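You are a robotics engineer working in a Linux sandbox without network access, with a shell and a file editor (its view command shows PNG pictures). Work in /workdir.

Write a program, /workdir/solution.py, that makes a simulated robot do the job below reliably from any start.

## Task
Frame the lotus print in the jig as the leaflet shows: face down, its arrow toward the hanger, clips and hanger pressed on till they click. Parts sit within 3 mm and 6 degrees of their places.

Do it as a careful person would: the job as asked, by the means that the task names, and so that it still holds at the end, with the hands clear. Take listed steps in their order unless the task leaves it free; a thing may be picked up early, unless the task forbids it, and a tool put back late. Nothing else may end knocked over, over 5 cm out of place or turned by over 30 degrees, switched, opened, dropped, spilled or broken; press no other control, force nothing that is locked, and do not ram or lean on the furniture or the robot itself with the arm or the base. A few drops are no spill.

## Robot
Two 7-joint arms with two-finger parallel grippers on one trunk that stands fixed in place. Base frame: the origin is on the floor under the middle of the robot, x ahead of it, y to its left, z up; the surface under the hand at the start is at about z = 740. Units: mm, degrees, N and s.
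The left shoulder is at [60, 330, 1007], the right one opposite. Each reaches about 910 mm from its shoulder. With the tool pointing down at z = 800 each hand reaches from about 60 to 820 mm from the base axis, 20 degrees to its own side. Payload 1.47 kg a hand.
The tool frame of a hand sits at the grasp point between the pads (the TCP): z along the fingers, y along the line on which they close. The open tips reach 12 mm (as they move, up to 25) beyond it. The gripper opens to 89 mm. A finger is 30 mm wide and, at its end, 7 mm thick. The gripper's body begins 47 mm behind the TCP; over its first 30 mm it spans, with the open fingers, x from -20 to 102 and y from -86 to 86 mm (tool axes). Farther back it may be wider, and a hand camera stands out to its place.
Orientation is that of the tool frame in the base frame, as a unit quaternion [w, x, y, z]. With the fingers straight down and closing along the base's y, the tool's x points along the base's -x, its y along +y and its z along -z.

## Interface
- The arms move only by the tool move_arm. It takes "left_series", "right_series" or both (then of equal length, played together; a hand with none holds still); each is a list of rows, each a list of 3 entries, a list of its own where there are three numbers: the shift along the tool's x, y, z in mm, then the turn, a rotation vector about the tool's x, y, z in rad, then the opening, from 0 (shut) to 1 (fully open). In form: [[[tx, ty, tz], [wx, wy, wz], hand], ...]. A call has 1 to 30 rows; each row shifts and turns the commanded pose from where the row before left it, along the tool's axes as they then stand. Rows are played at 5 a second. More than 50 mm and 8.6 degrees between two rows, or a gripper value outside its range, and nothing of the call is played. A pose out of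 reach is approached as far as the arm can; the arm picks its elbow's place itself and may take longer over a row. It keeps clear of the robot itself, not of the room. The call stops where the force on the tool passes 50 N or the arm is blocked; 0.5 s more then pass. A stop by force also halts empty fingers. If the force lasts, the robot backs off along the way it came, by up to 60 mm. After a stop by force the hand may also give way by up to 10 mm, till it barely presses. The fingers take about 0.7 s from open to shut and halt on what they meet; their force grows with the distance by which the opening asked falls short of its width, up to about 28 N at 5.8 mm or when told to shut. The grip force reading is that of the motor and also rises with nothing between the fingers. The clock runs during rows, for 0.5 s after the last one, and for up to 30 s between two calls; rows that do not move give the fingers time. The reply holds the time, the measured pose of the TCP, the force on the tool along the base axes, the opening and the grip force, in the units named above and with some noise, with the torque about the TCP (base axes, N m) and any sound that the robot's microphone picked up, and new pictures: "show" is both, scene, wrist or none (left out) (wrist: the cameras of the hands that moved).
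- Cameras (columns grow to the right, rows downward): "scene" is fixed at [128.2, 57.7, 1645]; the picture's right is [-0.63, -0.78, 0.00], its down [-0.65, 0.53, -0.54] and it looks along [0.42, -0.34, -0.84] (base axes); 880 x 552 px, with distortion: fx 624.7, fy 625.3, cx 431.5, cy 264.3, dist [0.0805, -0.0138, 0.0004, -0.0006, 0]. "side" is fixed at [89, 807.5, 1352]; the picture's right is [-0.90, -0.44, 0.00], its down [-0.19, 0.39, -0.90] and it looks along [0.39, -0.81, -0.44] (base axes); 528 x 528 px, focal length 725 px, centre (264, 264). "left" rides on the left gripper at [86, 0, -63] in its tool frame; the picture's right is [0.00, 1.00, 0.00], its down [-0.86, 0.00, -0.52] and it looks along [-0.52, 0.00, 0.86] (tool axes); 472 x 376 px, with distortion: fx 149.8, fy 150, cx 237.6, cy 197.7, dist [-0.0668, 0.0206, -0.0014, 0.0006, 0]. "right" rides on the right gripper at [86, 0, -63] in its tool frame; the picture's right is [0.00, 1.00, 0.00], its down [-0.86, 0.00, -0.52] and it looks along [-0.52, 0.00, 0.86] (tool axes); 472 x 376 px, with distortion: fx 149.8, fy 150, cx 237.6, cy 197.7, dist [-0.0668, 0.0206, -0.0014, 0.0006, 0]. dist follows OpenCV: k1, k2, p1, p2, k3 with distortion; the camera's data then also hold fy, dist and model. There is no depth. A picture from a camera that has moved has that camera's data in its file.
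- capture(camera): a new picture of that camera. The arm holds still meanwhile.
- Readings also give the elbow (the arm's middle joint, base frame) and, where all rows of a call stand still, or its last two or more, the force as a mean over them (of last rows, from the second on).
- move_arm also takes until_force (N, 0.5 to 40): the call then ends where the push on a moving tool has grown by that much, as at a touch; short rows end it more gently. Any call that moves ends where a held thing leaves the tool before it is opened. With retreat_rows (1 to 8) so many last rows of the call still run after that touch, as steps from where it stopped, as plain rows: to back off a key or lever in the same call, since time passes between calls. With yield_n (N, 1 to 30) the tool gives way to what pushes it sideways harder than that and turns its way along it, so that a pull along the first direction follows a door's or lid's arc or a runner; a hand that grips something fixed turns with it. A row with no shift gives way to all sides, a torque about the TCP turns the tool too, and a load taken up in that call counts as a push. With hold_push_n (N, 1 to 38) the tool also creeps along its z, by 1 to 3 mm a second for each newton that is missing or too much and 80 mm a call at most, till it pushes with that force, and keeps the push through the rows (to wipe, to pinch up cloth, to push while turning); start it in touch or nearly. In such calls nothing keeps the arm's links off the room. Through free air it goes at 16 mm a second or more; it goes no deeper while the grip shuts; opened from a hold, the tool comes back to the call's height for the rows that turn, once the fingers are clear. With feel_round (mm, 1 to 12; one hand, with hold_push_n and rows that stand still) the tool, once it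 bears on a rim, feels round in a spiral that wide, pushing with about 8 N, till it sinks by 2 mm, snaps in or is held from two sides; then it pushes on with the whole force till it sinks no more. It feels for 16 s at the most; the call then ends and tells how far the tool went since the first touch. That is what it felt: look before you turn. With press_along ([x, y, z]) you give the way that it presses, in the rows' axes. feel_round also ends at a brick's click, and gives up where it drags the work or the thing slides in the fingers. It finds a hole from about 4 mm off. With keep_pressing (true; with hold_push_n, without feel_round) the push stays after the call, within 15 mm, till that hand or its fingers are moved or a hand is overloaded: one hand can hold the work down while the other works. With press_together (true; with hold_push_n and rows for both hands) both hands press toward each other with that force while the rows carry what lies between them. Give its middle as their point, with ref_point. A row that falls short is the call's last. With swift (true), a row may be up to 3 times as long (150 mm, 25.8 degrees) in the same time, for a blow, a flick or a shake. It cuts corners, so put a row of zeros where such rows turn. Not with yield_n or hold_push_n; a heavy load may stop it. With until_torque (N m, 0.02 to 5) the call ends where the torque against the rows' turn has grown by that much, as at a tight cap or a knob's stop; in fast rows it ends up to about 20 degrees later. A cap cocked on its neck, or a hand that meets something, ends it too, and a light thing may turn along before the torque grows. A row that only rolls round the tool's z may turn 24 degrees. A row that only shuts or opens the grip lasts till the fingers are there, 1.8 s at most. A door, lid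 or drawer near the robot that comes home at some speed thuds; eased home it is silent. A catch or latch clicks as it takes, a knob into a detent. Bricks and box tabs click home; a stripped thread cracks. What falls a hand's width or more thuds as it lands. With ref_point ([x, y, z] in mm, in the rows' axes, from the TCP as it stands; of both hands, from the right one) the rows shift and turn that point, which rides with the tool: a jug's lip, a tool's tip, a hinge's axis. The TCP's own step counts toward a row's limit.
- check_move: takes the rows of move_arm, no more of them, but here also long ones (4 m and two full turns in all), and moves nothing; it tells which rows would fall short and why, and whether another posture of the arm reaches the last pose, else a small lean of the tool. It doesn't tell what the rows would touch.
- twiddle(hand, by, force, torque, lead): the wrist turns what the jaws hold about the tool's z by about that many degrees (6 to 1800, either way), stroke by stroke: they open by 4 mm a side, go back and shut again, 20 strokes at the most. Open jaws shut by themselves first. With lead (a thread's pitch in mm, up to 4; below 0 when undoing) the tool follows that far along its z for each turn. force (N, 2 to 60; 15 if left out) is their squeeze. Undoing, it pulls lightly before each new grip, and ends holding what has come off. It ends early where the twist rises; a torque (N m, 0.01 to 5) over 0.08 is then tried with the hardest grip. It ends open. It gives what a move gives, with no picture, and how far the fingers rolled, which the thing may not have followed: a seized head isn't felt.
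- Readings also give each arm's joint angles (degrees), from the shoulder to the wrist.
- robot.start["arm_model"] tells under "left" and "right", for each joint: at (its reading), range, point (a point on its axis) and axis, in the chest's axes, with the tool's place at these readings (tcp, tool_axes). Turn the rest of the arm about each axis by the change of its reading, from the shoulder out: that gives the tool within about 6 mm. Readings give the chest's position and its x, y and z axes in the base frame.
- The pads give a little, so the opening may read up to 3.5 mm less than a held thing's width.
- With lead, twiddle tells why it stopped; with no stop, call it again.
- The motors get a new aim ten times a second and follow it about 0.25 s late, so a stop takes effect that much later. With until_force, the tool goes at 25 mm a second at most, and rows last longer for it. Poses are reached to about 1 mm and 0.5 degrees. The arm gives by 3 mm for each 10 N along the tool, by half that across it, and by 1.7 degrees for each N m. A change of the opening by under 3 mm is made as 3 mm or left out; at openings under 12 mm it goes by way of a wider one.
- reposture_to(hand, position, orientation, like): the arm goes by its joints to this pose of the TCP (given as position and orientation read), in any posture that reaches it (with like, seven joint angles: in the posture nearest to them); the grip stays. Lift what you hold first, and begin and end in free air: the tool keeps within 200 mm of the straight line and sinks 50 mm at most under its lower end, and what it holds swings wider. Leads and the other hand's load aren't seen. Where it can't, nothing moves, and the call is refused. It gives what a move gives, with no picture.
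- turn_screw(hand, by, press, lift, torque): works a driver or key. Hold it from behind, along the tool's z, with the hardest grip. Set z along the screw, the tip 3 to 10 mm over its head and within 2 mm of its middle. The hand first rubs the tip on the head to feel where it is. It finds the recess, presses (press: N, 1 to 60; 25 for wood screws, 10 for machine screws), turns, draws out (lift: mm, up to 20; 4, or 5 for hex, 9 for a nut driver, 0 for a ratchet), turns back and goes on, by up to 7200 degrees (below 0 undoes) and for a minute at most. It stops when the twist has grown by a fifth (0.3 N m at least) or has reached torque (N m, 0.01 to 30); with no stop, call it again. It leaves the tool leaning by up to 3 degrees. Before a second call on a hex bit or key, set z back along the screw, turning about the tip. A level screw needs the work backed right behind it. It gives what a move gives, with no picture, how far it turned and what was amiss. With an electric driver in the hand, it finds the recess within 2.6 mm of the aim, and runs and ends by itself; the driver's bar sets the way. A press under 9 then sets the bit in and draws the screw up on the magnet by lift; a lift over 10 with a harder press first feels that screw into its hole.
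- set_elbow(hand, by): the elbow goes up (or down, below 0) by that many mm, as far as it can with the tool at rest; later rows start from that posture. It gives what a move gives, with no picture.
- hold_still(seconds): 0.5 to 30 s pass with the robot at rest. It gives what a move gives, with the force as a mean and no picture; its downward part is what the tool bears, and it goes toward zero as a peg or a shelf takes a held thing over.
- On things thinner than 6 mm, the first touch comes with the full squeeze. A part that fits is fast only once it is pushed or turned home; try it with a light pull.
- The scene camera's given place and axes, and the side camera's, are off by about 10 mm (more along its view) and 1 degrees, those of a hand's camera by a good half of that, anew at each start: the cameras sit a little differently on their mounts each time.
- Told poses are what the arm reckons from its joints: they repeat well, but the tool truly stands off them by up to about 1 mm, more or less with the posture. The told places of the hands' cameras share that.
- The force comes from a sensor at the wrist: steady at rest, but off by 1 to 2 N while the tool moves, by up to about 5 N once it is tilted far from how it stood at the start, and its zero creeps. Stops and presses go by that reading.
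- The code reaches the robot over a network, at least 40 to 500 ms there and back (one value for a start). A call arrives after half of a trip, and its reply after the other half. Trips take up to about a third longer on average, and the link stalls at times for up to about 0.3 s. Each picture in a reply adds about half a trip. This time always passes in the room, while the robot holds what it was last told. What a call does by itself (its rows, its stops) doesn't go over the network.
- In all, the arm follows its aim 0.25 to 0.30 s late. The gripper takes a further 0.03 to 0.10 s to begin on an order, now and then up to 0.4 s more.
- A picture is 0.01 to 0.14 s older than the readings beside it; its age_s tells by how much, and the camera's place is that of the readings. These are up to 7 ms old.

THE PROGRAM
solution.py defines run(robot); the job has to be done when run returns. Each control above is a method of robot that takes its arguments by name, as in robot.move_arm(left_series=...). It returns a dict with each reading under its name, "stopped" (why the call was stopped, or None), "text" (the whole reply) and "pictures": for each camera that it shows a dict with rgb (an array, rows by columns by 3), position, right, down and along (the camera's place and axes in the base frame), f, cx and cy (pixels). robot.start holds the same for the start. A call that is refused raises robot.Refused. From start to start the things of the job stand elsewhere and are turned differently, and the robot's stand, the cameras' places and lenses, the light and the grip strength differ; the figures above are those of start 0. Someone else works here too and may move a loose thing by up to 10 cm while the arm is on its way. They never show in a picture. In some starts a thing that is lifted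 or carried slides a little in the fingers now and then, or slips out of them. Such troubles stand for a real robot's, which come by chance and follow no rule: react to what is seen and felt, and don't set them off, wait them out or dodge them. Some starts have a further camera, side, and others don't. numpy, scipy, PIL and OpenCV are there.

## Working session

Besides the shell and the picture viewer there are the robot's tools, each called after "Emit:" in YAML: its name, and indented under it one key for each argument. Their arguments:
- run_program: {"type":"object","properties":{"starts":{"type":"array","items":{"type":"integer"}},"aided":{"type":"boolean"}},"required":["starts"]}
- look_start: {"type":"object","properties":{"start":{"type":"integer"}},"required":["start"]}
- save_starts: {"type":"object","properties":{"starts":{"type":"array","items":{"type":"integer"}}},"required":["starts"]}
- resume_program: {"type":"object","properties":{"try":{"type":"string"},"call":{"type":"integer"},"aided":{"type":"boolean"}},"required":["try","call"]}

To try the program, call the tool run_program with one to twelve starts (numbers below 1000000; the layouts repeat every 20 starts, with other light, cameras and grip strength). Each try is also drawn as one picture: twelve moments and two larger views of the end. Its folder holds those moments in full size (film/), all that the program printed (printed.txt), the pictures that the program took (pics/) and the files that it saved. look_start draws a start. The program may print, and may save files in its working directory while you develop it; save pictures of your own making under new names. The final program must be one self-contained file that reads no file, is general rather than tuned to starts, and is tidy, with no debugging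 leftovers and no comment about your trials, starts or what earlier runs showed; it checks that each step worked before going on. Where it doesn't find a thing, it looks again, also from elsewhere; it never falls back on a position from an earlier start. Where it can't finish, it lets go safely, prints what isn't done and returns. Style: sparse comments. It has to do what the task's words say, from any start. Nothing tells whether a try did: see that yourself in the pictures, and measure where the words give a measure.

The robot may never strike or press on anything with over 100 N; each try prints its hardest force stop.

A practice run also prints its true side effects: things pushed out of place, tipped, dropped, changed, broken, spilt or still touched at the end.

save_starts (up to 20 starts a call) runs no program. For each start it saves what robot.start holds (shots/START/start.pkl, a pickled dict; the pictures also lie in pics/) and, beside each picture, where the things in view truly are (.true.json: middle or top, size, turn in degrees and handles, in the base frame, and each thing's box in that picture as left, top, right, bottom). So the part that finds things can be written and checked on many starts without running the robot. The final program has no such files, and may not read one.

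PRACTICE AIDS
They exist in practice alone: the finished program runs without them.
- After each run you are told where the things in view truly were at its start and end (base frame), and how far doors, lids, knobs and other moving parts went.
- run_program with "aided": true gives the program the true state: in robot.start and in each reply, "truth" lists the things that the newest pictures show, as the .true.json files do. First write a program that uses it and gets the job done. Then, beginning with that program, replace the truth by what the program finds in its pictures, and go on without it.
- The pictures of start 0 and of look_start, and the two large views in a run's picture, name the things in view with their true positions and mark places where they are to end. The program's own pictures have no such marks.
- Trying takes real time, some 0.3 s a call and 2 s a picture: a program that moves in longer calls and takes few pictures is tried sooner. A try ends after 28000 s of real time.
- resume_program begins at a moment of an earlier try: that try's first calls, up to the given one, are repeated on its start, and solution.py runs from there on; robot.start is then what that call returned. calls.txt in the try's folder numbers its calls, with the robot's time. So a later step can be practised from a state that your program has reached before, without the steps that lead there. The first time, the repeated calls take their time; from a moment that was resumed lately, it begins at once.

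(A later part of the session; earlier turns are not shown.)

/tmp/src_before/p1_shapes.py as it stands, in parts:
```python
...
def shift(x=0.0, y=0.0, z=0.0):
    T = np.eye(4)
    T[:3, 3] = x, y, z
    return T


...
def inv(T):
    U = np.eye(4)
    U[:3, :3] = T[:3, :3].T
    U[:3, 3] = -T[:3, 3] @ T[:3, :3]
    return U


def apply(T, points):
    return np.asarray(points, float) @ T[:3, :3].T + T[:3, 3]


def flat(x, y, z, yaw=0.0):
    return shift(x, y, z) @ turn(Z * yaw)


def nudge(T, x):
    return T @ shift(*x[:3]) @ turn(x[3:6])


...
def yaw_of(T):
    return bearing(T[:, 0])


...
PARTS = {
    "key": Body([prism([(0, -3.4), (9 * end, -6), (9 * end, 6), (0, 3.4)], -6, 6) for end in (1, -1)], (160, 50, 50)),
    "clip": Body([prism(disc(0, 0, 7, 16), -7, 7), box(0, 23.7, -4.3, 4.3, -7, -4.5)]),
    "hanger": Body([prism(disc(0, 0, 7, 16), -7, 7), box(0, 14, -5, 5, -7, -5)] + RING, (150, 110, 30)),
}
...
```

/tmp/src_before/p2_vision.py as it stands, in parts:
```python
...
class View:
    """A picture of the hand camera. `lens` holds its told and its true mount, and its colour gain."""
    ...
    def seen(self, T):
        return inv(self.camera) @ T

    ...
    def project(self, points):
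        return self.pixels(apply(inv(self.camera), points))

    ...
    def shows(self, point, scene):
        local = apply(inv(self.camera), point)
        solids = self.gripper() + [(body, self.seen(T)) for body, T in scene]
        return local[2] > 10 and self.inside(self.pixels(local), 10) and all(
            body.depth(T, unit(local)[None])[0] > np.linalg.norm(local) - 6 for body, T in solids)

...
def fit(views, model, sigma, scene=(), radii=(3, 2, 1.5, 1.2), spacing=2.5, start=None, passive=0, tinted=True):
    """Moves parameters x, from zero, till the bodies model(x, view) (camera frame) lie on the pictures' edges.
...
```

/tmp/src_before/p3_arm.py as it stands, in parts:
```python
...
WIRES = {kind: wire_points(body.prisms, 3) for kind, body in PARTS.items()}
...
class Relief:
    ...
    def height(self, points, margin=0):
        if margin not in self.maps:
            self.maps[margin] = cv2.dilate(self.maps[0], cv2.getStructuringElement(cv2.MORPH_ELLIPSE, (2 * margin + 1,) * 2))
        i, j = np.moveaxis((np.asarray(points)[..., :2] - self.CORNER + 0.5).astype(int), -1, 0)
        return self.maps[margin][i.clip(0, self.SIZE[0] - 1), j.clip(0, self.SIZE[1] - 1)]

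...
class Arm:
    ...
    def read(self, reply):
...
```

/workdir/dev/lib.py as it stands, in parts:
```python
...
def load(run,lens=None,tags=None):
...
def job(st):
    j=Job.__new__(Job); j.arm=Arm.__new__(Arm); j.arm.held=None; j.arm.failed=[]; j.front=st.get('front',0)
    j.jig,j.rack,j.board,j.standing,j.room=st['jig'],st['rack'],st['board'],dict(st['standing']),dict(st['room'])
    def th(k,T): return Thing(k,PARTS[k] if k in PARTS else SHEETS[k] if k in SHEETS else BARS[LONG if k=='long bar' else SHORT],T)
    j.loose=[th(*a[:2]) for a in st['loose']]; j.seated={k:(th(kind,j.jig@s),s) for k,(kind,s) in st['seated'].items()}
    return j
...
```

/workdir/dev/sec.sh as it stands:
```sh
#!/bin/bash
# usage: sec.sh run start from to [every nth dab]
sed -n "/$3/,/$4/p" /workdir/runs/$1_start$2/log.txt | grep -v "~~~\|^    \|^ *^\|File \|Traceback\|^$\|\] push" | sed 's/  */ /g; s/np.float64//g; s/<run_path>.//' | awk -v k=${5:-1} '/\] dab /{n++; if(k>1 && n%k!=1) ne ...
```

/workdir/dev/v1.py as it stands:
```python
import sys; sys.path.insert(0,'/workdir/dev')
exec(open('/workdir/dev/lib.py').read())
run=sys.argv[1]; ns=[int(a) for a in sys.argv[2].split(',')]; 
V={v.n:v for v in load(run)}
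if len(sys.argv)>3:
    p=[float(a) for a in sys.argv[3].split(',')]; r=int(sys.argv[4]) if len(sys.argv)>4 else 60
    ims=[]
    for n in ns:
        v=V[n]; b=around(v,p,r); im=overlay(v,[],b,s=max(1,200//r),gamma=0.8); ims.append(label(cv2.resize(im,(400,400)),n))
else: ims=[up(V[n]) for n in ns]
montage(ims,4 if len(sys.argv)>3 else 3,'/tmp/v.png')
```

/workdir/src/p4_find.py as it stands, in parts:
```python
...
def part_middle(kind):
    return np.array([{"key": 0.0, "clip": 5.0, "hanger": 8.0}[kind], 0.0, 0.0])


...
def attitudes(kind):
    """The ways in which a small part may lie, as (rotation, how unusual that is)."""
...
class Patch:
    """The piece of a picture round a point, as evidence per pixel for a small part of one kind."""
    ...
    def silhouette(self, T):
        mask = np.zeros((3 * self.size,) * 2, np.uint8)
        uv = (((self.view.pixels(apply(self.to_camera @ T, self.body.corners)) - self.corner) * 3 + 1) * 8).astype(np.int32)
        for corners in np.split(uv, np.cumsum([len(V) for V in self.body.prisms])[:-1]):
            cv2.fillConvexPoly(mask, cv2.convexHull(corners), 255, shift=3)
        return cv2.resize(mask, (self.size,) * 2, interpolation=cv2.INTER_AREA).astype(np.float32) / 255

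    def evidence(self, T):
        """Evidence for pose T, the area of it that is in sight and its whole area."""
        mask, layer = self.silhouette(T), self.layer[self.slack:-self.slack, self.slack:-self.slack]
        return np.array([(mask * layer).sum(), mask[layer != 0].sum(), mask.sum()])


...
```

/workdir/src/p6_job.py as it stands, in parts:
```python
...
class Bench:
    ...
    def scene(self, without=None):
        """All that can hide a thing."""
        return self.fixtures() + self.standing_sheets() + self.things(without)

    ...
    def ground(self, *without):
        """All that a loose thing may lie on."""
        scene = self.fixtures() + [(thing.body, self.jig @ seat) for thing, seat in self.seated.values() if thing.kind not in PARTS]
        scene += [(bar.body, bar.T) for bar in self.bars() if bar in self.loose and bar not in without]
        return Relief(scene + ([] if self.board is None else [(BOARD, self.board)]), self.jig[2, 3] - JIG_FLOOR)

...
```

```bash
cd /workdir; grep -n "CKPT\|does not\|is not\|slipped\|missed" runs/021_start83/log.txt | grep -v "raise\|File" | cut -c1-150 | head -40; W=200 bash dev/sec.sh 021 83 "CKPT near right key" "CKPT near left key" 4 | head -120
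```

```text
22:[c24 p18] CKPT right bar 24
31:[c33 p21] CKPT left bar 33
39:[c43 p24] CKPT near bar 43
47:[c52 p27] CKPT far bar 52
64:[c75 p31] CKPT near right key 75
136:<run_path>.Trouble: the key does not find its place
153:[c214 p50] CKPT near left key 214
166:[c234 p54] CKPT far right key 234
196:<run_path>.Lost: the key slipped out of the fingers
219:[c286 p69] CKPT far left key 286
295:<run_path>.Trouble: the key does not find its place
313:[c431 p92] CKPT pane 431
324:[c458 p95] CKPT mount 458
335:[c484 p98] CKPT print 484
346:[c512 p102] CKPT backing 512
357:[c538 p105] CKPT parts 538
366:[c545 p111] CKPT near right clip 545
382:[c567 p117] CKPT near left clip 567
404:[c606 p125] CKPT far right clip 606
421:[c629 p131] CKPT far left clip 629
451:[c683 p145] CKPT hanger 683
[c75 p31] CKPT near right key 75
[c77 p33] part key (417.4 -315.0 746.0 y169.3 t90.0) [1.41 1.19] 2.5
[c77 p33] pinch key (417.4 -315.0 746.0 y169.3 t90.0) (18, 26, False) 79.0 [ -0. -24. 0.] [ 3. -0. 27.02]
[c79 p34] last look key 1.23 246.89
[c81 p34] take key 18 17.9 [ 0.32 -0.86 -0.54] [ 0.3 -0.4 0.4]
[c85 p34] set down key 65.0 1.0 -0.2 [ 0.1 -0.2 0.6]
[c90 p36] part key (490.2 38.0 751.9 y73.4 t0.0) [1.33 1.42] 0.51
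[c90 p36] pinch key (490.2 38.0 751.9 y73.4 t0.0) (18, 26, True) -17.0 [ 0. -0. 0.] [ 0. 0. 25.1]
[c91 p37] last look key 1.36 254.33
[c93 p37] take key 18 17.9 [ 0.24 0.26 -0.84] [ 0.1 -0.1 0.2]
[c96 p38] in hand key [-2.72 0.05 -0. 0. -0. -0.04] [0.81]
[c96 p38] pocket 1.0 15.0
[c97 p39] jig [-0.61 0.1 0. ] 0.94 111.0
[c98 p40] in hand key [ 0.28 0.03 0. 0. -0. -0.05] [0.73]
[c98 p40] pocket 0.94 16.0
[c98 p40] seat key 0 26 [ 1.86 -1.5 0. ] 0.0
[c100 p40] dab key [-0. 0.] [ 0.76 -0.03 11.99] [-0.2 -0.1 0.8] [0.0, 0.06, 0.0]
[c108 p40] dab key [1.6 0. ] [ 1.89 -0.31 12.49] [-0.4 -0.4 0.8] [0.05, 0.02, 0.0]
[c116 p40] dab key [ 0.7 -0.5] [ 1.18 -0.6 12.79] [-0.4 0.5 0.4] [-0.01, 0.05, 0.01]
[c124 p40] dab key [-0.1 0.3] [-0.09 -0.17 11.49] [-0.1 0. 0.8] [0.07, 0.04, 0.0]
[c132 p40] dab key [ 0.4 -0.7] [ 1.18 -0.74 12.79] [-0.8 0.2 0.5] [0.01, 0.06, -0.01]
[c140 p41] in hand key [ 1.3 -0.04 0. -0. 0. 0.03] [0.85]
[c140 p41] pocket 0.82 11.0
[c141 p42] jig [0.23 0.19 0. ] 0.97 108.0
[c142 p43] in hand key [-0.18 0.04 0. -0. -0. 0.01] [0.81]
[c142 p43] pocket 0.84 19.0
[c142 p43] seat key 0 26 [ 1.86 -1.36 0. ] -0.02
[c144 p43] dab key [-0. 0.] [ 0.07 -1.22 12.89] [-0.3 0. 1.2] [0.01, 0.02, -0.01]
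[c152 p43] dab key [0.4 0. ] [ 0.7 0.13 11.59] [0.1 0. 0.7] [0.02, 0.03, 0.0]
[c160 p43] dab key [-0.6 0.2] [ 0.07 0.06 11.69] [0.6 0.3 0.7] [0.03, 0.07, 0.01]
[c168 p43] dab key [-0.9 0.1] [ 0.14 -0.01 12.59] [0.1 0.1 0.5] [0.02, 0.07, 0.0]
[c176 p43] dab key [ 1. -0.5] [ 1.48 -0.22 12.49] [-0.3 0.1 0.3] [0.04, 0.04, 0.0]
[c186 p43] set down key 0.0 0.0 1.0 [0.2 0. 0.1]
Trouble: the key does not find its place
[c191 p45] part key (503.8 31.7 751.9 y129.5 t90.0) [1.16 1.24] 0.71
[c191 p45] pinch key (503.8 31.7 751.9 y129.5 t90.0) (18, 26, False) -141.0 [-0. 0. 0.] [-13. 0. 21.1]
[c192 p46] last look key 1.25 253.33
[c194 p46] take key 18 17.9 [-0.46 -0.03 0.96] [-0.1 -0.1 -0.1]
[c198 p46] set down key 65.0 25.0 -0.14 [0. 0.3 0.8]
[c202 p48] part key (500.7 32.9 751.9 y71.5 t0.0) [1.2 1.15] 0.8
[c202 p48] pinch key (500.7 32.9 751.9 y71.5 t0.0) (18, 26, True) -18.0 [ 0. -0. 0.] [ 0. 0. 25.1]
[c203 p49] last look key 1.27 253.33
[c205 p49] take key 18 17.9 [ 0.24 -0.22 -1.34] [ 0. 0. -0.1]
[c207 p50] in hand key [-2.39 -0.03 -0. -0. -0. 0.05] [0.96]
[c207 p50] pocket 1.0 21.0
[c207 p50] seat key 0 26 [ 1.59 -2.21 -0. ] -0.04
[c209 p50] dab key [-0. 0.] [-0.36 -0.18 7.29] [-0.4 0.2 0.8] [-0.07, -0.01, 0.01]
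[c209 p50] entered key 1 [-0.36 -0.18 7.29] 11.6 1.01 ((-135.07864983695805), array([ 0., -0., -0.]))
[c213 p50] height near right key -0.11
[c214 p50] CKPT near left key 214
```

```bash
cd /workdir; python3 dev/v1.py 021_start83 34,35,36,43,44,46,47,48 497,35,752 30
```

```text
(no output)
```

View /tmp/v.png

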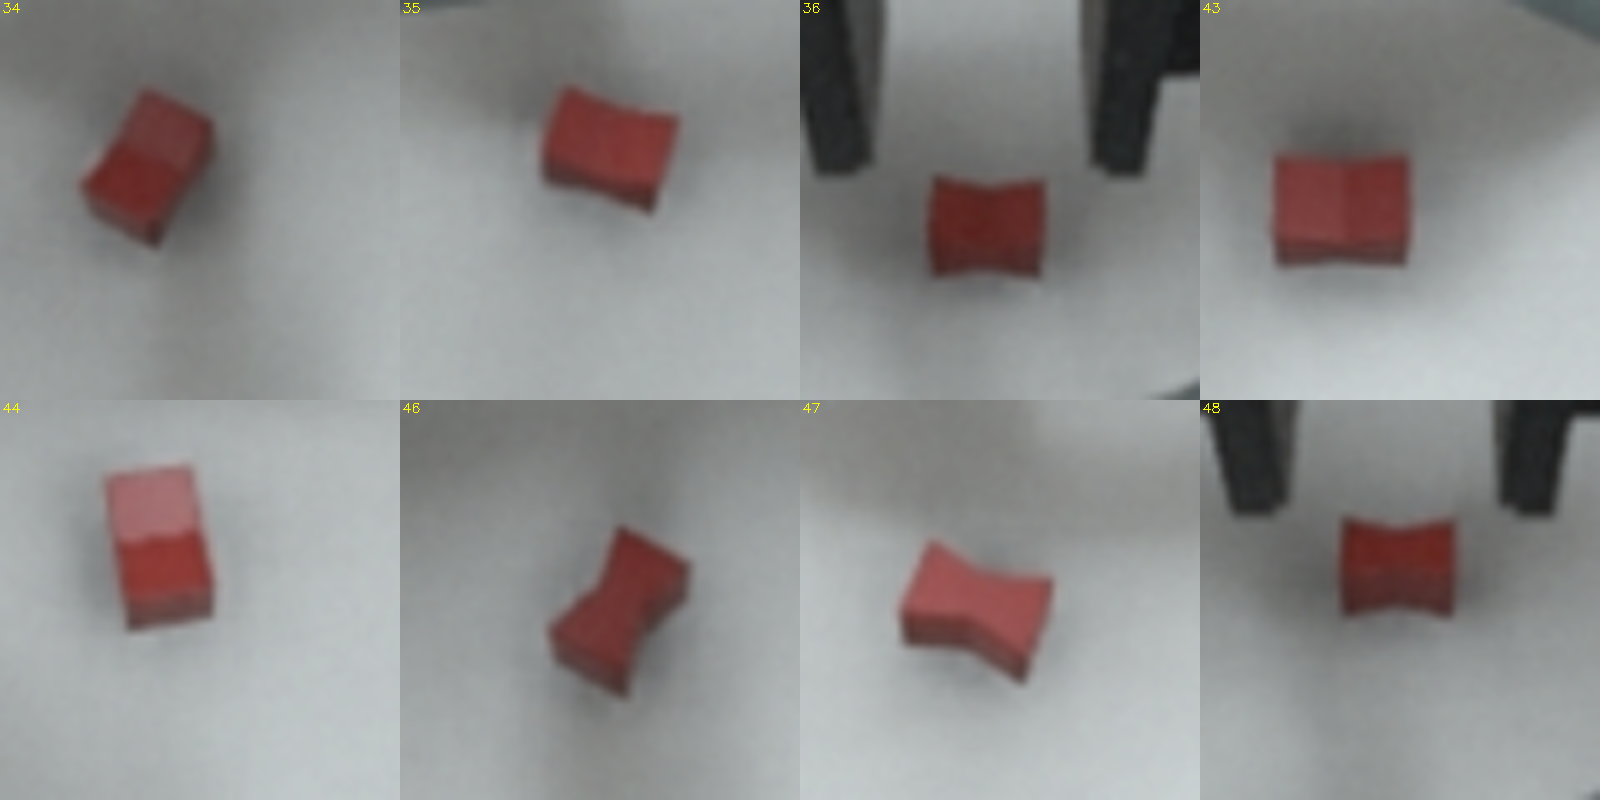

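```bash
cd /workdir; cat dev/lib.py; cat dev/t84.py; cat dev/t83.py; ls runs | grep "^02[01]" | tr '\n' ' '; cat dev/dbg.py
```

```text
import glob,pickle,sys,time,json,os
for _f in sorted(glob.glob('/workdir/src/p*.py')): exec(compile(open(_f).read(),_f,'exec'))
from mont import montage,crop
np.set_printoptions(suppress=True,linewidth=170,precision=2)
def overlay(v,items,box=None,s=4,col=(0,255,255),cam=False,gamma=1,creases=False,others=()):
    items=items if cam else [(b,v.seen(T)) for b,T in items]
    oth=[(b,v.seen(T)) for b,T in others]
    pts=[v.outline(b,T,items[:i]+items[i+1:]+oth,1.2,creases)[1] for i,(b,T) in enumerate(items)]
    pts=np.concatenate(pts) if pts else np.zeros((0,2))
    x0,y0,x1,y1=box if box is not None else (0,0,472,376)
    x0=min(max(x0,0),460);y0=min(max(y0,0),366); x1=max(x1,x0+5); y1=max(y1,y0+5)
    im=cv2.resize((255*(v.image.clip(0,255)/255.)**gamma).astype(np.uint8)[y0:y1,x0:x1],None,fx=s,fy=s,interpolation=cv2.INTER_CUBIC)
    for a,b in (pts-[x0,y0]+0.5)*s-0.5:
        if 0<=b<im.shape[0]-1 and 0<=a<im.shape[1]-1: im[int(round(b)),int(round(a))]=col
    return np.ascontiguousarray(im[::-1,::-1])
def around(v,p,r):
    a,b=v.project(np.array(p,float)).astype(int); return (a-r,b-r,a+r,b+r)
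def label(im,t,y=12):
    im=np.ascontiguousarray(im); cv2.putText(im,str(t),(2,y),0,0.45,(255,255,0),1); return im
def load(run,lens=None,tags=None):
    lens0=lens; lens=lens or newlens(); out=[]
    for f in sorted(glob.glob(glob.glob('/workdir/runs/'+run)[0]+'/views/*.pkl')):
        p,w,tag,truth,*more=pickle.load(open(f,'rb'))
        if tags and not tag.startswith(tuple(tags)): continue
        v=View(p,more[0] if more else None,w,lens)
        if not more: v.reading=v.told@inv(shift(-1.9,0,3.7)@MOUNT if run.endswith('t13') else MOUNT)
        v.state=more[1] if len(more)>1 else None
        if v.state: v.lens=v.state['lens'] if lens0 is None else lens; tag=tag+'/'.join(v.state['stack'][-5:-1])
        v.tag=tag; v.truth=truth; v.n=int(os.path.basename(f)[:3]); out.append(v)
    return out
def up(v,s=1): return label(crop(v.rgb,(0,0,472,376),s),'%d %s'%(v.n,v.tag))
def P(T): return '(%.1f %.1f %.1f y%.1f t%.1f)'%(*T[:3,3],yaw_of(T),tilt_of(T))
def log(*a): print(*[round(float(v),2) if isinstance(v,(float,np.floating)) else v for v in a])
def tr(v,n): return [t for t in v.truth if n in t['name']]
cv2.setNumThreads(1)
def newlens(): return {'told':MOUNT.copy(),'mount':MOUNT,'gain':np.ones(3,np.float32)}
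def scatter(sets,xr,yr,n=420,step=(0.2,0.2)):
    im=np.full((n,n,3),255,np.uint8); px=lambda x:int((x-xr[0])/(xr[1]-xr[0])*n); py=lambda y:int(n-(y-yr[0])/(yr[1]-yr[0])*n)
    for x in np.arange(xr[0],xr[1],step[0]): cv2.line(im,(px(x),0),(px(x),n),(220,)*3); cv2.putText(im,'%.3g'%round(x,3),(px(x),n-3),0,0.35,(0,0,0))
    for y in np.arange(yr[0],yr[1],step[1]): cv2.line(im,(0,py(y)),(n,py(y)),(220,)*3); cv2.putText(im,'%.3g'%round(y,3),(0,py(y)),0,0.35,(0,0,0))
    for Q,col in sets:
        for x,y in Q:
            if 0<=px(x)<n and 0<=py(y)<n: im[py(y),px(x)]=col
    return im
def job(st):
    j=Job.__new__(Job); j.arm=Arm.__new__(Arm); j.arm.held=None; j.arm.failed=[]; j.front=st.get('front',0)
    j.jig,j.rack,j.board,j.standing,j.room=st['jig'],st['rack'],st['board'],dict(st['standing']),dict(st['room'])
    def th(k,T): return Thing(k,PARTS[k] if k in PARTS else SHEETS[k] if k in SHEETS else BARS[LONG if k=='long bar' else SHORT],T)
    j.loose=[th(*a[:2]) for a in st['loose']]; j.seated={k:(th(kind,j.jig@s),s) for k,(kind,s) in st['seated'].items()}
    return j
def TT(v,*names):
    T=v.truth['things'] if isinstance(v.truth,dict) else v.truth
    return [(t['name'],t['centre'],t['yaw'],t['tilt']) for t in T if any(n in t['name'] for n in names)]
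import sys; sys.path.insert(0,'/workdir/dev')
exec(open('/workdir/dev/t83.py').read().split("for name,R")[0])
R={'old':old,'new':new}[sys.argv[1]]; kind=sys.argv[2]; lo,hi=map(float,sys.argv[3:5])
C=[c for c in R if c['kind']==kind and lo<=sure3(*c['raw'])<hi and c['strength']>=float(sys.argv[5])]
C.sort(key=lambda c:sure3(*c['raw'])); print(len(C))
C=C[::max(1,-(-len(C)//48))]
cache={}; ims=[]
for c in C:
    pair=[]
    vs=[]
    for n in c['ns']:
        p,w,tag,truth,reading,st=pickle.load(open('/workdir/runs/%s/views/%03d.pkl'%(c['run'],n),'rb')); v=View(p,reading,w,st['lens']); vs.append(v)
    j=job(st); sc=j.scene(); vs=sorted([v for v in vs if v.shows(c['point'],sc)] or vs,key=lambda v:np.linalg.norm(v.camera[:3,3]-c['point']))
    im=cv2.resize(overlay(vs[0],[],around(vs[0],c['T'][:3,3],24),s=4,gamma=0.8),(200,200))
    label(im,'%.2f %.2f s%.2f'%(c['sure'],sure3(*c['raw']),c['strength'])); label(im,c['run'][-2:]+' '+c['k'][0]+' %d %d %d'%tuple(c['T'][:3,3]),195); ims.append(im)
montage(ims,8,'/tmp/v.png')
import sys; sys.path.insert(0,'/workdir/dev')
exec(open('/workdir/dev/lib.py').read())
def sure2(e,s,a):
    ok=s>0.3*a
    if not ok.any(): return 0
    q=np.sort(e[ok]/(s[ok]+0.1*a[ok]+1)); return q[len(q)//3]
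def sure3(e,s,a):
    w=s/(a+1); return (np.clip(e/(s+1),-1,1.3)*w).sum()/(w.sum()+0.5)
old=pickle.load(open('dev/cand_old.pkl','rb')); new=pickle.load(open('dev/cand_new.pkl','rb'))
for name,R in (('old',old),('new',new)):
  for kind in ('key','hanger','clip'):
    C=[c for c in R if c['kind']==kind]
    if not C: continue
    print(name,kind,len(C))
    for f in (lambda c:c['sure'],lambda c:sure2(*c['raw']),lambda c:sure3(*c['raw'])):
        print('  ',np.histogram([f(c) for c in C],[-9,0,.1,.2,.3,.4,.5,.6,.7,.8,1,9])[0])
020_start60 020_start61 020_start62 020_start63 020_start64 020_start65 020_start66 020_start67 020_start68 020_start69 020_start70 020_start71 021_start72 021_start73 021_start74 021_start75 021_start76 021_start77 021_start78 021_start79 021_start80 021_start81 021_start83 021_start85 import pickle, time, traceback, os
np.set_printoptions(suppress=True, linewidth=200, precision=2)
RESUME=None
class D: tag=''; n=0; calls=0; f=None; t0=time.time(); robot=None; truth={}
def log(*a):
    if D.f is None: D.f=open('log.txt','w')
    print('[c%d p%d]'%(D.calls,D.n),*[round(float(v),2) if isinstance(v,(float,np.floating)) else v for v in a],file=D.f,flush=True)
def P(T): return '(%.1f %.1f %.1f y%.1f t%.1f)'%(*T[:3,3],yaw_of(T),tilt_of(T))
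class Spy:
    def __init__(s,robot):
        s._r=robot; s.start=robot.start; s.Refused=robot.Refused; D.cf=open('moves.txt','w')
    def __getattr__(s,name):
        f=getattr(s._r,name)
        def g(**kw):
            t=time.time(); D.calls+=1; r=f(**kw)
            if 'right_position' in r:
                o={k:v for k,v in kw.items() if not k.endswith('series')}
                extra={k:v for k,v in r.items() if not k.startswith(('left','right','chest')) and k not in('text','pictures','truth','stopped','time_s')}
                print(D.calls,name,len(kw.get('right_series',[])),o,'t',r['time_s'],r['right_position'],'w',r['right_grip_width'],r['right_finger_force'],'F',r['right_ft_force'],'M',r['right_moment'],'J',np.round(r['right_joint angles']).astype(int),'E',np.round(r['right_elbow']).astype(int),'STOP '+str(r['stopped']) if r['stopped'] else '',extra or '','%.1fs'%(time.time()-t),file=D.cf,flush=True)
            if D.calls==3 or 'click' in r.get('text','') or kw.get('feel_round'): print('   TEXT',[l for l in r['text'].splitlines() if not l.startswith(('left','right','chest','truth'))][:6] if D.calls>3 else '',file=D.cf,flush=True)
            if r.get('truth'): D.truth=r['truth']
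            return r
        return g
_vi=View.__init__
def _view_init(self,picture,reading,width,lens):
    _vi(self,picture,reading,width,lens); self.n=D.n
    os.makedirs('views',exist_ok=True); pickle.dump((dict(picture),width,D.tag,D.truth,reading,_state()),open('views/%03d.pkl'%D.n,'wb')); D.n+=1
View.__init__=_view_init

D.job=None
def _state():
    j=D.job
    if j is None: return None
    f=lambda t:(t.kind,t.T.copy(),None if t.in_hand is None else t.in_hand.copy())
    import inspect
    return dict(front=j.front,jig=j.jig,rack=j.rack,board=j.board,lens=dict(j.arm.lens),standing=dict(j.standing),room=dict(j.room),loose=[f(t) for t in j.loose],seated={k:(t.kind,s) for k,(t,s) in j.seated.items()},held=f(j.arm.held) if j.arm.held else None,stack=[q.function for q in inspect.stack(0)[2:9]][::-1])
_ji=Bench.__init__
def _job_init(self,robot):
    cv2.setNumThreads(1); _ji(self,Spy(robot)); D.job=self
Bench.__init__=_job_init

_play=Arm.play
def _play2(self,poses,settle=0,look=False,**o):
    poses=list(poses); r=_play(self,poses,settle,look,**o)
    if poses and not self.reply['stopped']: print('   ERR',D.calls,settle,(self.pose-poses[-1])[:3,3].round(2),rotvec_of(inv(poses[-1])@self.pose).round(2),file=D.cf)
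    return r
Arm.play=_play2
def ckpt(job,name):
    st=_state(); st['calls']=D.calls+getattr(D,'base',0); st['asked']=job.arm.asked
    os.makedirs('ckpt',exist_ok=True); pickle.dump(st,open('ckpt/%s.pkl'%name.replace(' ','_'),'wb')); log('CKPT',name,st['calls'])
def _thing(k,T=None,ih=None):
    t=Thing(k,PARTS[k] if k in PARTS else SHEETS[k] if k in SHEETS else BARS[LONG if k=='long bar' else SHORT],T); t.in_hand=ih; return t
def restore(job,path):
    st=pickle.load(open(path,'rb')); job.jig,job.rack,job.board,job.standing=st['jig'],st['rack'],st['board'],st['standing']
    job.room={k:min(v,88) for k,v in st['room'].items()}; job.arm.lens.update(st['lens']); job.loose=[_thing(*a) for a in st['loose']]; job.seated={k:(_thing(kind,job.jig@s),s) for k,(kind,s) in st['seated'].items()}
    job.front=st.get('front',job.rack[0,3]-199); job.arm.asked=st['asked']; D.base=st['calls']
def truth(*names):
    T=D.truth['things'] if isinstance(D.truth,dict) else D.truth
    return [(t['name'],t['centre'],t['yaw'],t['tilt']) for t in T if any(n in t['name'] for n in names)]
```

```bash
cd /workdir; sed -n 1,227p src/p2_vision.py
```

```text
MOUNT = shift(86.1, 0, -63.6) @ turn(Y * -31.13) @ turn(Z * 90)


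class View:
    """A picture of the hand camera. `lens` holds its told and its true mount, and its colour gain."""

    def __init__(self, picture, reading, width, lens):
        self.told = shift(*picture["position"])
        u, _, vt = np.linalg.svd(np.array([picture["right"], picture["down"], picture["along"]], float).T)
        self.told[:3, :3] = u @ vt
        self.reading, self.width, self.lens, self.rgb = reading, width, lens, picture["rgb"]
        self.K = np.array([[picture["f"], 0, picture["cx"]], [0, picture.get("fy", picture["f"]), picture["cy"]], [0, 0, 1]])
        self.dist = np.array(picture.get("dist", np.zeros(5)), float)
        self.pads, self.knuckles = pads(width), knuckles(width)

    @property
    def tool(self):
        return self.told @ inv(self.lens["told"])

    @property
    def camera(self):
        return self.tool @ self.lens["mount"]

    @property
    def image(self):
        return self.rgb.astype(np.float32) * self.lens["gain"]

    def seen(self, T):
        return inv(self.camera) @ T

    def gripper(self):
        T = inv(self.lens["mount"])
        return [(self.pads, T), (self.knuckles, T)]

    def pixels(self, local):
        z = np.maximum(local[..., 2], 1e-3)
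        x, y = np.clip(local[..., 0] / z, -3, 3), np.clip(local[..., 1] / z, -3, 3)
        r2 = x * x + y * y
        k1, k2, p1, p2, k3 = self.dist
        g = 1 + r2 * (k1 + r2 * (k2 + r2 * k3))
        u = x * g + 2 * p1 * x * y + p2 * (r2 + 2 * x * x)
        v = y * g + 2 * p2 * x * y + p1 * (r2 + 2 * y * y)
        return np.stack([u * self.K[0, 0] + self.K[0, 2], v * self.K[1, 1] + self.K[1, 2]], -1)

    def project(self, points):
        return self.pixels(apply(inv(self.camera), points))

    def rays(self, uv):
        ideal = cv2.undistortPointsIter(np.asarray(uv, float).reshape(-1, 1, 2), self.K, self.dist, None, None, (1, 12, 0))
        rays = np.c_[ideal[:, 0], np.ones(len(ideal))]
        return rays / np.linalg.norm(rays, axis=1, keepdims=True)

    def inside(self, uv, margin=4):
        h, w = self.rgb.shape[:2]
        return (uv[..., 0] > margin) & (uv[..., 0] < w - 1 - margin) & (uv[..., 1] > margin) & (uv[..., 1] < h - 1 - margin)

    def shows(self, point, scene):
        local = apply(inv(self.camera), point)
        solids = self.gripper() + [(body, self.seen(T)) for body, T in scene]
        return local[2] > 10 and self.inside(self.pixels(local), 10) and all(
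            body.depth(T, unit(local)[None])[0] > np.linalg.norm(local) - 6 for body, T in solids)

    def blind(self, margin=4):
        """The pixels that the gripper may cover."""
        mask = np.zeros(self.rgb.shape[:2], np.uint8)
        for body, T in self.gripper():
            for V in body.prisms:
                cv2.fillConvexPoly(mask, cv2.convexHull(self.pixels(apply(T, V)).round().astype(np.int32)), 1)
        return cv2.dilate(mask, np.ones((2 * margin + 1,) * 2)) > 0

    def sample(self, layer, points, scene=()):
        """Values of a picture layer at a grid of base points; nan where these are out of sight."""
        local = apply(inv(self.camera), points)
        uv = self.pixels(local).astype(np.float32)
        layer = np.where(self.blind().reshape(layer.shape[:2] + (1,) * (layer.ndim - 2)), np.nan, layer)
        values = cv2.remap(layer.astype(np.float32), uv[..., 0], uv[..., 1], cv2.INTER_LINEAR)
        shown = self.inside(uv, 1) & (local[..., 2] > 10)
        reach = np.linalg.norm(local, axis=-1)
        for body, T in scene:
            if shown.any():
                shown[shown] = body.depth(self.seen(T), local[shown] / reach[shown, None]) > reach[shown]
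        values[~shown] = np.nan
        return values

    def outline(self, body, T, others, spacing, creases=False):
        """Visible silhouette points of a body at camera-frame pose T, with pixels and outward normals."""
        facing = (body.normals @ inv(T)[:3, 3] > body.offsets)[body.sides]
        edges = body.edges[facing.any(1) if creases else facing[:, 0] != facing[:, 1]]
        corners = apply(T, body.corners)
        edges = edges[(corners[edges, 2] > 5).all(1)]
        a, b = corners[edges[:, 0]], corners[edges[:, 1]]
        lengths = np.linalg.norm(b - a, axis=1) * self.K[0, 0] / np.linalg.norm(a + b, axis=1) * 2
        ends = np.r_[0, np.cumsum(lengths)]
        at = np.arange(spacing / 2, ends[-1], spacing)
        k = np.searchsorted(ends, at) - 1
        points = a[k] + (b - a)[k] * ((at - ends[k]) / lengths[k])[:, None]
        uv = self.pixels(points)
        tangent = self.pixels(points + (b - a)[k] * 1e-3) - uv
        keep = self.inside(uv) & (np.linalg.norm(tangent, axis=1) > 1e-9)
        points, uv, tangent = points[keep], uv[keep], tangent[keep]
        if not len(points):
            return points, uv, tangent
        normals = tangent[:, ::-1] * (1, -1) / np.linalg.norm(tangent, axis=1, keepdims=True)
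        reach = np.linalg.norm(points, axis=1)
        if creases:
            keep = body.depth(T, points / reach[:, None]) > reach - 0.7
        else:
            ahead, behind = (np.isfinite(body.depth(T, self.rays(uv + s * normals))) for s in (0.5, -0.5))
            normals[ahead] *= -1
            keep = ahead != behind
        points, uv, normals, reach = points[keep], uv[keep], normals[keep], reach[keep]
        keep = np.ones(len(points), bool)
        for s in (2, -2) if len(points) else ():
            rays = self.rays(uv + s * normals)
            for other, U in others:
                keep &= other.depth(U, rays) > reach - 1.5
        return apply(inv(T), points[keep]), uv[keep], normals[keep]


def in_sight(eye, points, scene):
    """Whether no body of a scene hides any of the points from an eye."""
    reach = np.linalg.norm(points - eye, axis=1)
    return all((body.depth(shift(*-eye) @ T, (points - eye) / reach[:, None]) > reach - 8).all() for body, T in scene)


def find_edges(image, uv, normals, radius, tint=None):
    """Offset along each normal to the strongest nearby edge, and that edge's strength."""
    steps = np.arange(-radius - 2, radius + 2.01, 0.25)
    profile = 0
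    for side in (-0.8, 0, 0.8):
        at = (uv + side * normals[:, ::-1] * (-1, 1))[:, None] + normals[:, None] * steps[:, None]
        profile += cv2.remap(image, *at.astype(np.float32).transpose(2, 0, 1), cv2.INTER_CUBIC, borderMode=cv2.BORDER_REPLICATE) / 3
    if tint is not None:
        profile = 2 * (profile - 0.9 * (profile @ unit(tint))[..., None] * unit(tint))
    slope = 4 * np.linalg.norm(gaussian_filter1d(profile, 2.0, axis=1, order=1), axis=2)
    peaks = np.where((slope >= np.roll(slope, 1, 1)) & (slope > np.roll(slope, -1, 1)) & (abs(steps) <= radius), slope, 0)
    i, k = np.arange(len(uv)), (peaks * np.exp(-0.5 * (steps / radius) ** 2)).argmax(1).clip(1, len(steps) - 2)
    before, at, after = slope[i, k - 1], slope[i, k], slope[i, k + 1]
    return steps[k] + 0.125 * (before - after) / np.minimum(before - 2 * at + after, -1e-6), peaks[i, k]


def fit(views, model, sigma, scene=(), radii=(3, 2, 1.5, 1.2), spacing=2.5, start=None, passive=0, tinted=True):
    """Moves parameters x, from zero, till the bodies model(x, view) (camera frame) lie on the pictures' edges.

    Returns x and, for each body, the share of its outline that lies on an edge and the number of points tried.
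    A model that holds the gripper itself ends with passive bodies, which only hide others.
    """
    sigma = np.asarray(sigma, float)
    x = np.zeros(len(sigma)) if start is None else np.array(start, float)
    images = [view.image for view in views]
    for radius in radii:
        matches, tried = [], 0
        for view, image in zip(views, images):
            bodies = model(x, view)
            fixed = [(body, view.seen(T)) for body, T in scene] + ([] if passive else view.gripper())
            counts = np.zeros(len(bodies))
            for i, (body, T) in enumerate(bodies[:len(bodies) - passive]):
                points, uv, normals = view.outline(body, T, bodies[:i] + bodies[i + 1:] + fixed, spacing)
                counts[i] = len(points)
                if len(points):
                    offset, strength = find_edges(image, uv, normals, radius, body.tint if tinted else None)
                    ok = strength > 3
                    matches.append((view, i, points[ok], (uv + offset[:, None] * normals)[ok], normals[ok]))
            tried = tried + counts
        if not matches:
            return x, np.zeros(len(tried)), tried

        def misfit(x):
            placed = {id(view): model(x, view) for view in views}
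            return np.concatenate([((view.pixels(apply(placed[id(view)][i][1], points)) - uv) * normals).sum(1)
                                   for view, i, points, uv, normals in matches])

        r = misfit(x)
        J = np.array([(misfit(x + d) - r) / 0.01 for d in np.eye(len(x)) * 0.01]).T
        step = np.zeros(len(x))
        for scale in (radius, radius / 2) + (max(0.3, radius / 5),) * 6:
            weight = 1 / (1 + ((r + J @ step) / scale) ** 2) / 0.5 ** 2
            step = -np.linalg.solve(J.T * weight @ J + np.diag(sigma ** -2), J.T * weight @ r + x / sigma ** 2)
        x = x + step
    owner = np.concatenate([np.full(len(m[2]), m[1]) for m in matches])
    return x, np.bincount(owner, abs(r + J @ step) < 0.7, len(tried)) / np.maximum(tried, 1), tried


def fit_pose(views, bodies, T, sigma, scene=(), **options):
    """Refines the common base pose T of some bodies; sigma is the prior spread in their own axes."""
    x, share, tried = fit(views, lambda x, view: [(body, view.seen(nudge(T, x))) for body in bodies], sigma, scene, **options)
    return nudge(T, x), share @ tried / max(tried.sum(), 1), tried.sum()


def chroma(image):
    """Log ratios red to green and green to blue, and the log brightness."""
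    r, g, b = np.log(cv2.GaussianBlur(image, (0, 0), 0.6) + 6).transpose(2, 0, 1)
    return r - g, g - b, (r + g + b) / 3


def grid(frame, x_range, y_range, step):
    x, y = np.meshgrid(np.arange(*x_range, step), np.arange(*y_range, step), indexing="ij")
    return apply(frame, np.stack([x, y, 0 * x], -1))


def pooled(layers, unseen=0.0):
    layers = np.array(layers)
    count = np.isfinite(layers).sum(0)
    return np.where(count > 0, np.nansum(layers, 0) / np.maximum(count, 1), unseen).astype(np.float32)


def match_outline(layer, points, polygon, yaws, rim=8.0, hole=None):
    """Best flat pose, for each yaw, of a polygon on a top-view layer (1 on the thing, 0 off it), best first. A hole doesn't count."""
    step = np.linalg.norm(points[1, 0] - points[0, 0])
    reach = int((np.linalg.norm(polygon, axis=1).max() + rim) / step) + 2

    def filled(polygon, yaw):
        corners = apply(turn(Z * yaw), np.c_[polygon, np.zeros(len(polygon))])[:, 1::-1] / step + reach
        return cv2.fillPoly(np.zeros((2 * reach + 1,) * 2, np.float32), [(corners * 16).astype(np.int32)], 1, shift=4)

    found = []
    for yaw in yaws:
        shape = filled(polygon, yaw)
        around = cv2.dilate(shape, cv2.getStructuringElement(cv2.MORPH_ELLIPSE, (2 * int(rim / step) + 1,) * 2)) - shape
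        if hole is not None:
            shape *= 1 - filled(hole, yaw)
        score = cv2.filter2D(layer, -1, shape / shape.sum() - 0.5 * around / around.sum(), borderType=cv2.BORDER_CONSTANT)
        at = np.unravel_index(score.argmax(), score.shape)
        found.append((float(score[at]), flat(*points[at], yaw)))
    return sorted(found, key=lambda item: -item[0])
```

```bash
cd /workdir; cat > dev/t90.py <<'EOF'
import sys; sys.path.insert(0,'/workdir/dev')
exec(open('/workdir/dev/lib.py').read())
log=lambda *a:None
import re
def hyps(views,kind,point,scene,ground):
    views = [view for view in views if view.shows(point, scene)]
    patches = [Patch(view, kind, point, scene) for view in views]
    if not patches: return []
    across = np.arange(-11, 11.1)
    shifts = np.array(list(itertools.product(across, across, (-4.5, -1.5, 1.5, 4.5)))).reshape(len(across), -1, 3)
    moved = [(view.project(point + shifts) - view.project(point) + patch.slack).astype(np.float32) for view, patch in zip(views, patches)]
    tries = []
    for R, odd in attitudes(kind):
        T = shift(*point) @ R @ shift(*-part_middle(kind))
        score = sum(cv2.remap(cv2.matchTemplate(patch.layer, patch.silhouette(T), cv2.TM_CCORR), uv[..., 0], uv[..., 1], cv2.INTER_LINEAR) for patch, uv in zip(patches, moved))
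        tries.append((score.max(), odd, shift(*shifts.reshape(-1, 3)[score.argmax()]) @ T))
    tries.sort(key=lambda item: -item[0])
    out={}
    def cls(T): return int(abs(T[2,:3]).argmax())
    lev=[t for t in tries if not t[1]]
    first=[cls(t[2]) for t in lev[:4]]
    for c in 0,1,2:
        res=[]
        for _,_,T in [t for t in lev if cls(t[2])==c][:2]:
            level = flat(*T[:3, 3], yaw_of(T))
            place=lambda x: nudge(level, x) @ inv(level) @ T
            x, share, tried = fit(views, lambda x, view: [(PARTS[kind], view.seen(place(x)))], [3, 3, 3, .01,.01, 12], scene, (3, 2, 1.5), 2)
            U=place(x)
            ev=np.array([patch.evidence(U) for patch in patches])
            gap=(apply(U,WIRES[kind])[:,2]-ground.height(apply(U,WIRES[kind]),1)).min()
            res.append((ev[:,0].sum(),share[0],gap,U))
        out[c]=max(res,key=lambda r:r[0])
    return out,first
R=[]
runs=sorted(os.path.basename(p) for p in glob.glob('/workdir/runs/02[01]_*'))[int(sys.argv[1])::2]
for run in runs:
    L=open('/workdir/runs/%s/log.txt'%run).read().splitlines()
    for l in L:
        m=re.match(r'\[c\d+ p(\d+)\] pinch key \((\S+) (\S+) (\S+) y(\S+) t(\S+)\)',l)
        if not m: continue
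        n=int(m.group(1)); p=np.array([float(m.group(i)) for i in (2,3,4)])
        vs=[]
        for k in n-2,n-1:
            pic,w,tag,truth,reading,st=pickle.load(open('/workdir/runs/%s/views/%03d.pkl'%(run,k),'rb')); v=View(pic,reading,w,st['lens']); vs.append(v)
        j=job(st); part=min([t for t in j.loose if t.kind=='key'],key=lambda t:np.linalg.norm(t.middle-p))
        h=hyps(vs,'key',p,j.scene(part),j.ground())
        if not h: continue
        h,first=h
        R.append(dict(run=run,n=n,p=p,tilt=float(m.group(6)),h=h,first=first))
        best=max(x[0] for x in h.values())
        print(run,n,'t',m.group(6),first,' | '.join('%s %.3f %.2f %.1f'%('end side up'.split()[c],h[c][0]/best,h[c][1],h[c][2]) for c in (2,1,0)),flush=True)
pickle.dump(R,open('/workdir/dev/keys%s.pkl'%sys.argv[1],'wb'))
EOF
(python3 dev/t90.py 0 > /tmp/k0.txt 2>&1 & python3 dev/t90.py 1 > /tmp/k1.txt 2>&1; wait); cat /tmp/k0.txt /tmp/k1.txt | wc -l; cat /tmp/k0.txt /tmp/k1.txt | awk '{u=$10; s=$15; if (u>0.955 && s>0.955) print}' | cut -c1-120 | head -70
```

```text
154
021_start72 38 t 90.0 [1, 1, 2, 2] up 0.966 0.68 2.7 | side 1.000 0.77 2.3 | end 0.596 0.62 -3.3
021_start72 41 t 82.6 [2, 1, 2, 1] up 1.000 0.79 1.8 | side 0.984 0.86 0.9 | end 0.707 0.44 1.9
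021_start72 58 t 90.0 [1, 1, 2, 2] up 0.994 0.66 1.9 | side 1.000 0.91 1.4 | end 0.710 0.71 -5.7
021_start76 42 t 90.0 [1, 2, 1, 2] up 0.982 0.67 1.0 | side 1.000 0.86 1.2 | end 0.728 0.52 -5.8
021_start78 38 t 39.1 [2, 1, 2, 1] up 0.989 0.57 -3.9 | side 1.000 0.47 -3.7 | end 0.691 0.53 3.8
021_start83 36 t 0.0 [2, 1, 2, 1] up 1.000 0.82 0.3 | side 0.985 1.00 0.0 | end 0.655 0.36 1.0
021_start83 45 t 90.0 [1, 2, 1, 2] up 0.988 0.79 0.8 | side 1.000 1.00 0.7 | end 0.697 0.41 4.5
021_start83 82 t 0.0 [2, 1, 2, 1] up 1.000 0.89 1.1 | side 0.979 0.96 0.7 | end 0.652 0.38 -1.2
021_start83 87 t 90.0 [1, 2, 1, 2] up 0.982 0.77 0.7 | side 1.000 1.00 0.7 | end 0.731 0.28 -1.2
020_start63 49 t 90.0 [1, 2, 1, 2] up 0.987 0.64 0.4 | side 1.000 0.81 0.6 | end 0.746 0.47 -5.1
020_start65 35 t 90.0 [1, 1, 2, 2] up 0.963 0.75 1.6 | side 1.000 0.85 1.4 | end 0.688 0.43 -0.2
020_start67 35 t 90.0 [1, 2, 1, 1] up 0.997 0.76 1.7 | side 1.000 0.98 1.2 | end 0.733 0.72 -6.4
020_start71 35 t 90.0 [1, 1, 2, 2] up 0.986 0.61 2.6 | side 1.000 0.92 1.5 | end 0.767 0.49 -4.3
021_start73 40 t 34.9 [2, 1, 1, 2] up 1.000 0.54 -2.4 | side 0.960 0.46 -2.8 | end 0.718 0.43 -6.6
021_start75 64 t 90.0 [1, 1, 2, 2] up 0.962 0.71 3.1 | side 1.000 0.77 3.3 | end 0.700 0.38 -0.8
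021_start79 43 t 90.0 [1, 1, 2, 2] up 0.963 0.64 -3.4 | side 1.000 0.94 -5.3 | end 0.660 0.58 -5.2
021_start85 32 t 90.0 [1, 1, 2, 2] up 0.967 0.77 1.8 | side 1.000 0.77 2.3 | end 0.730 0.33 0.7
```

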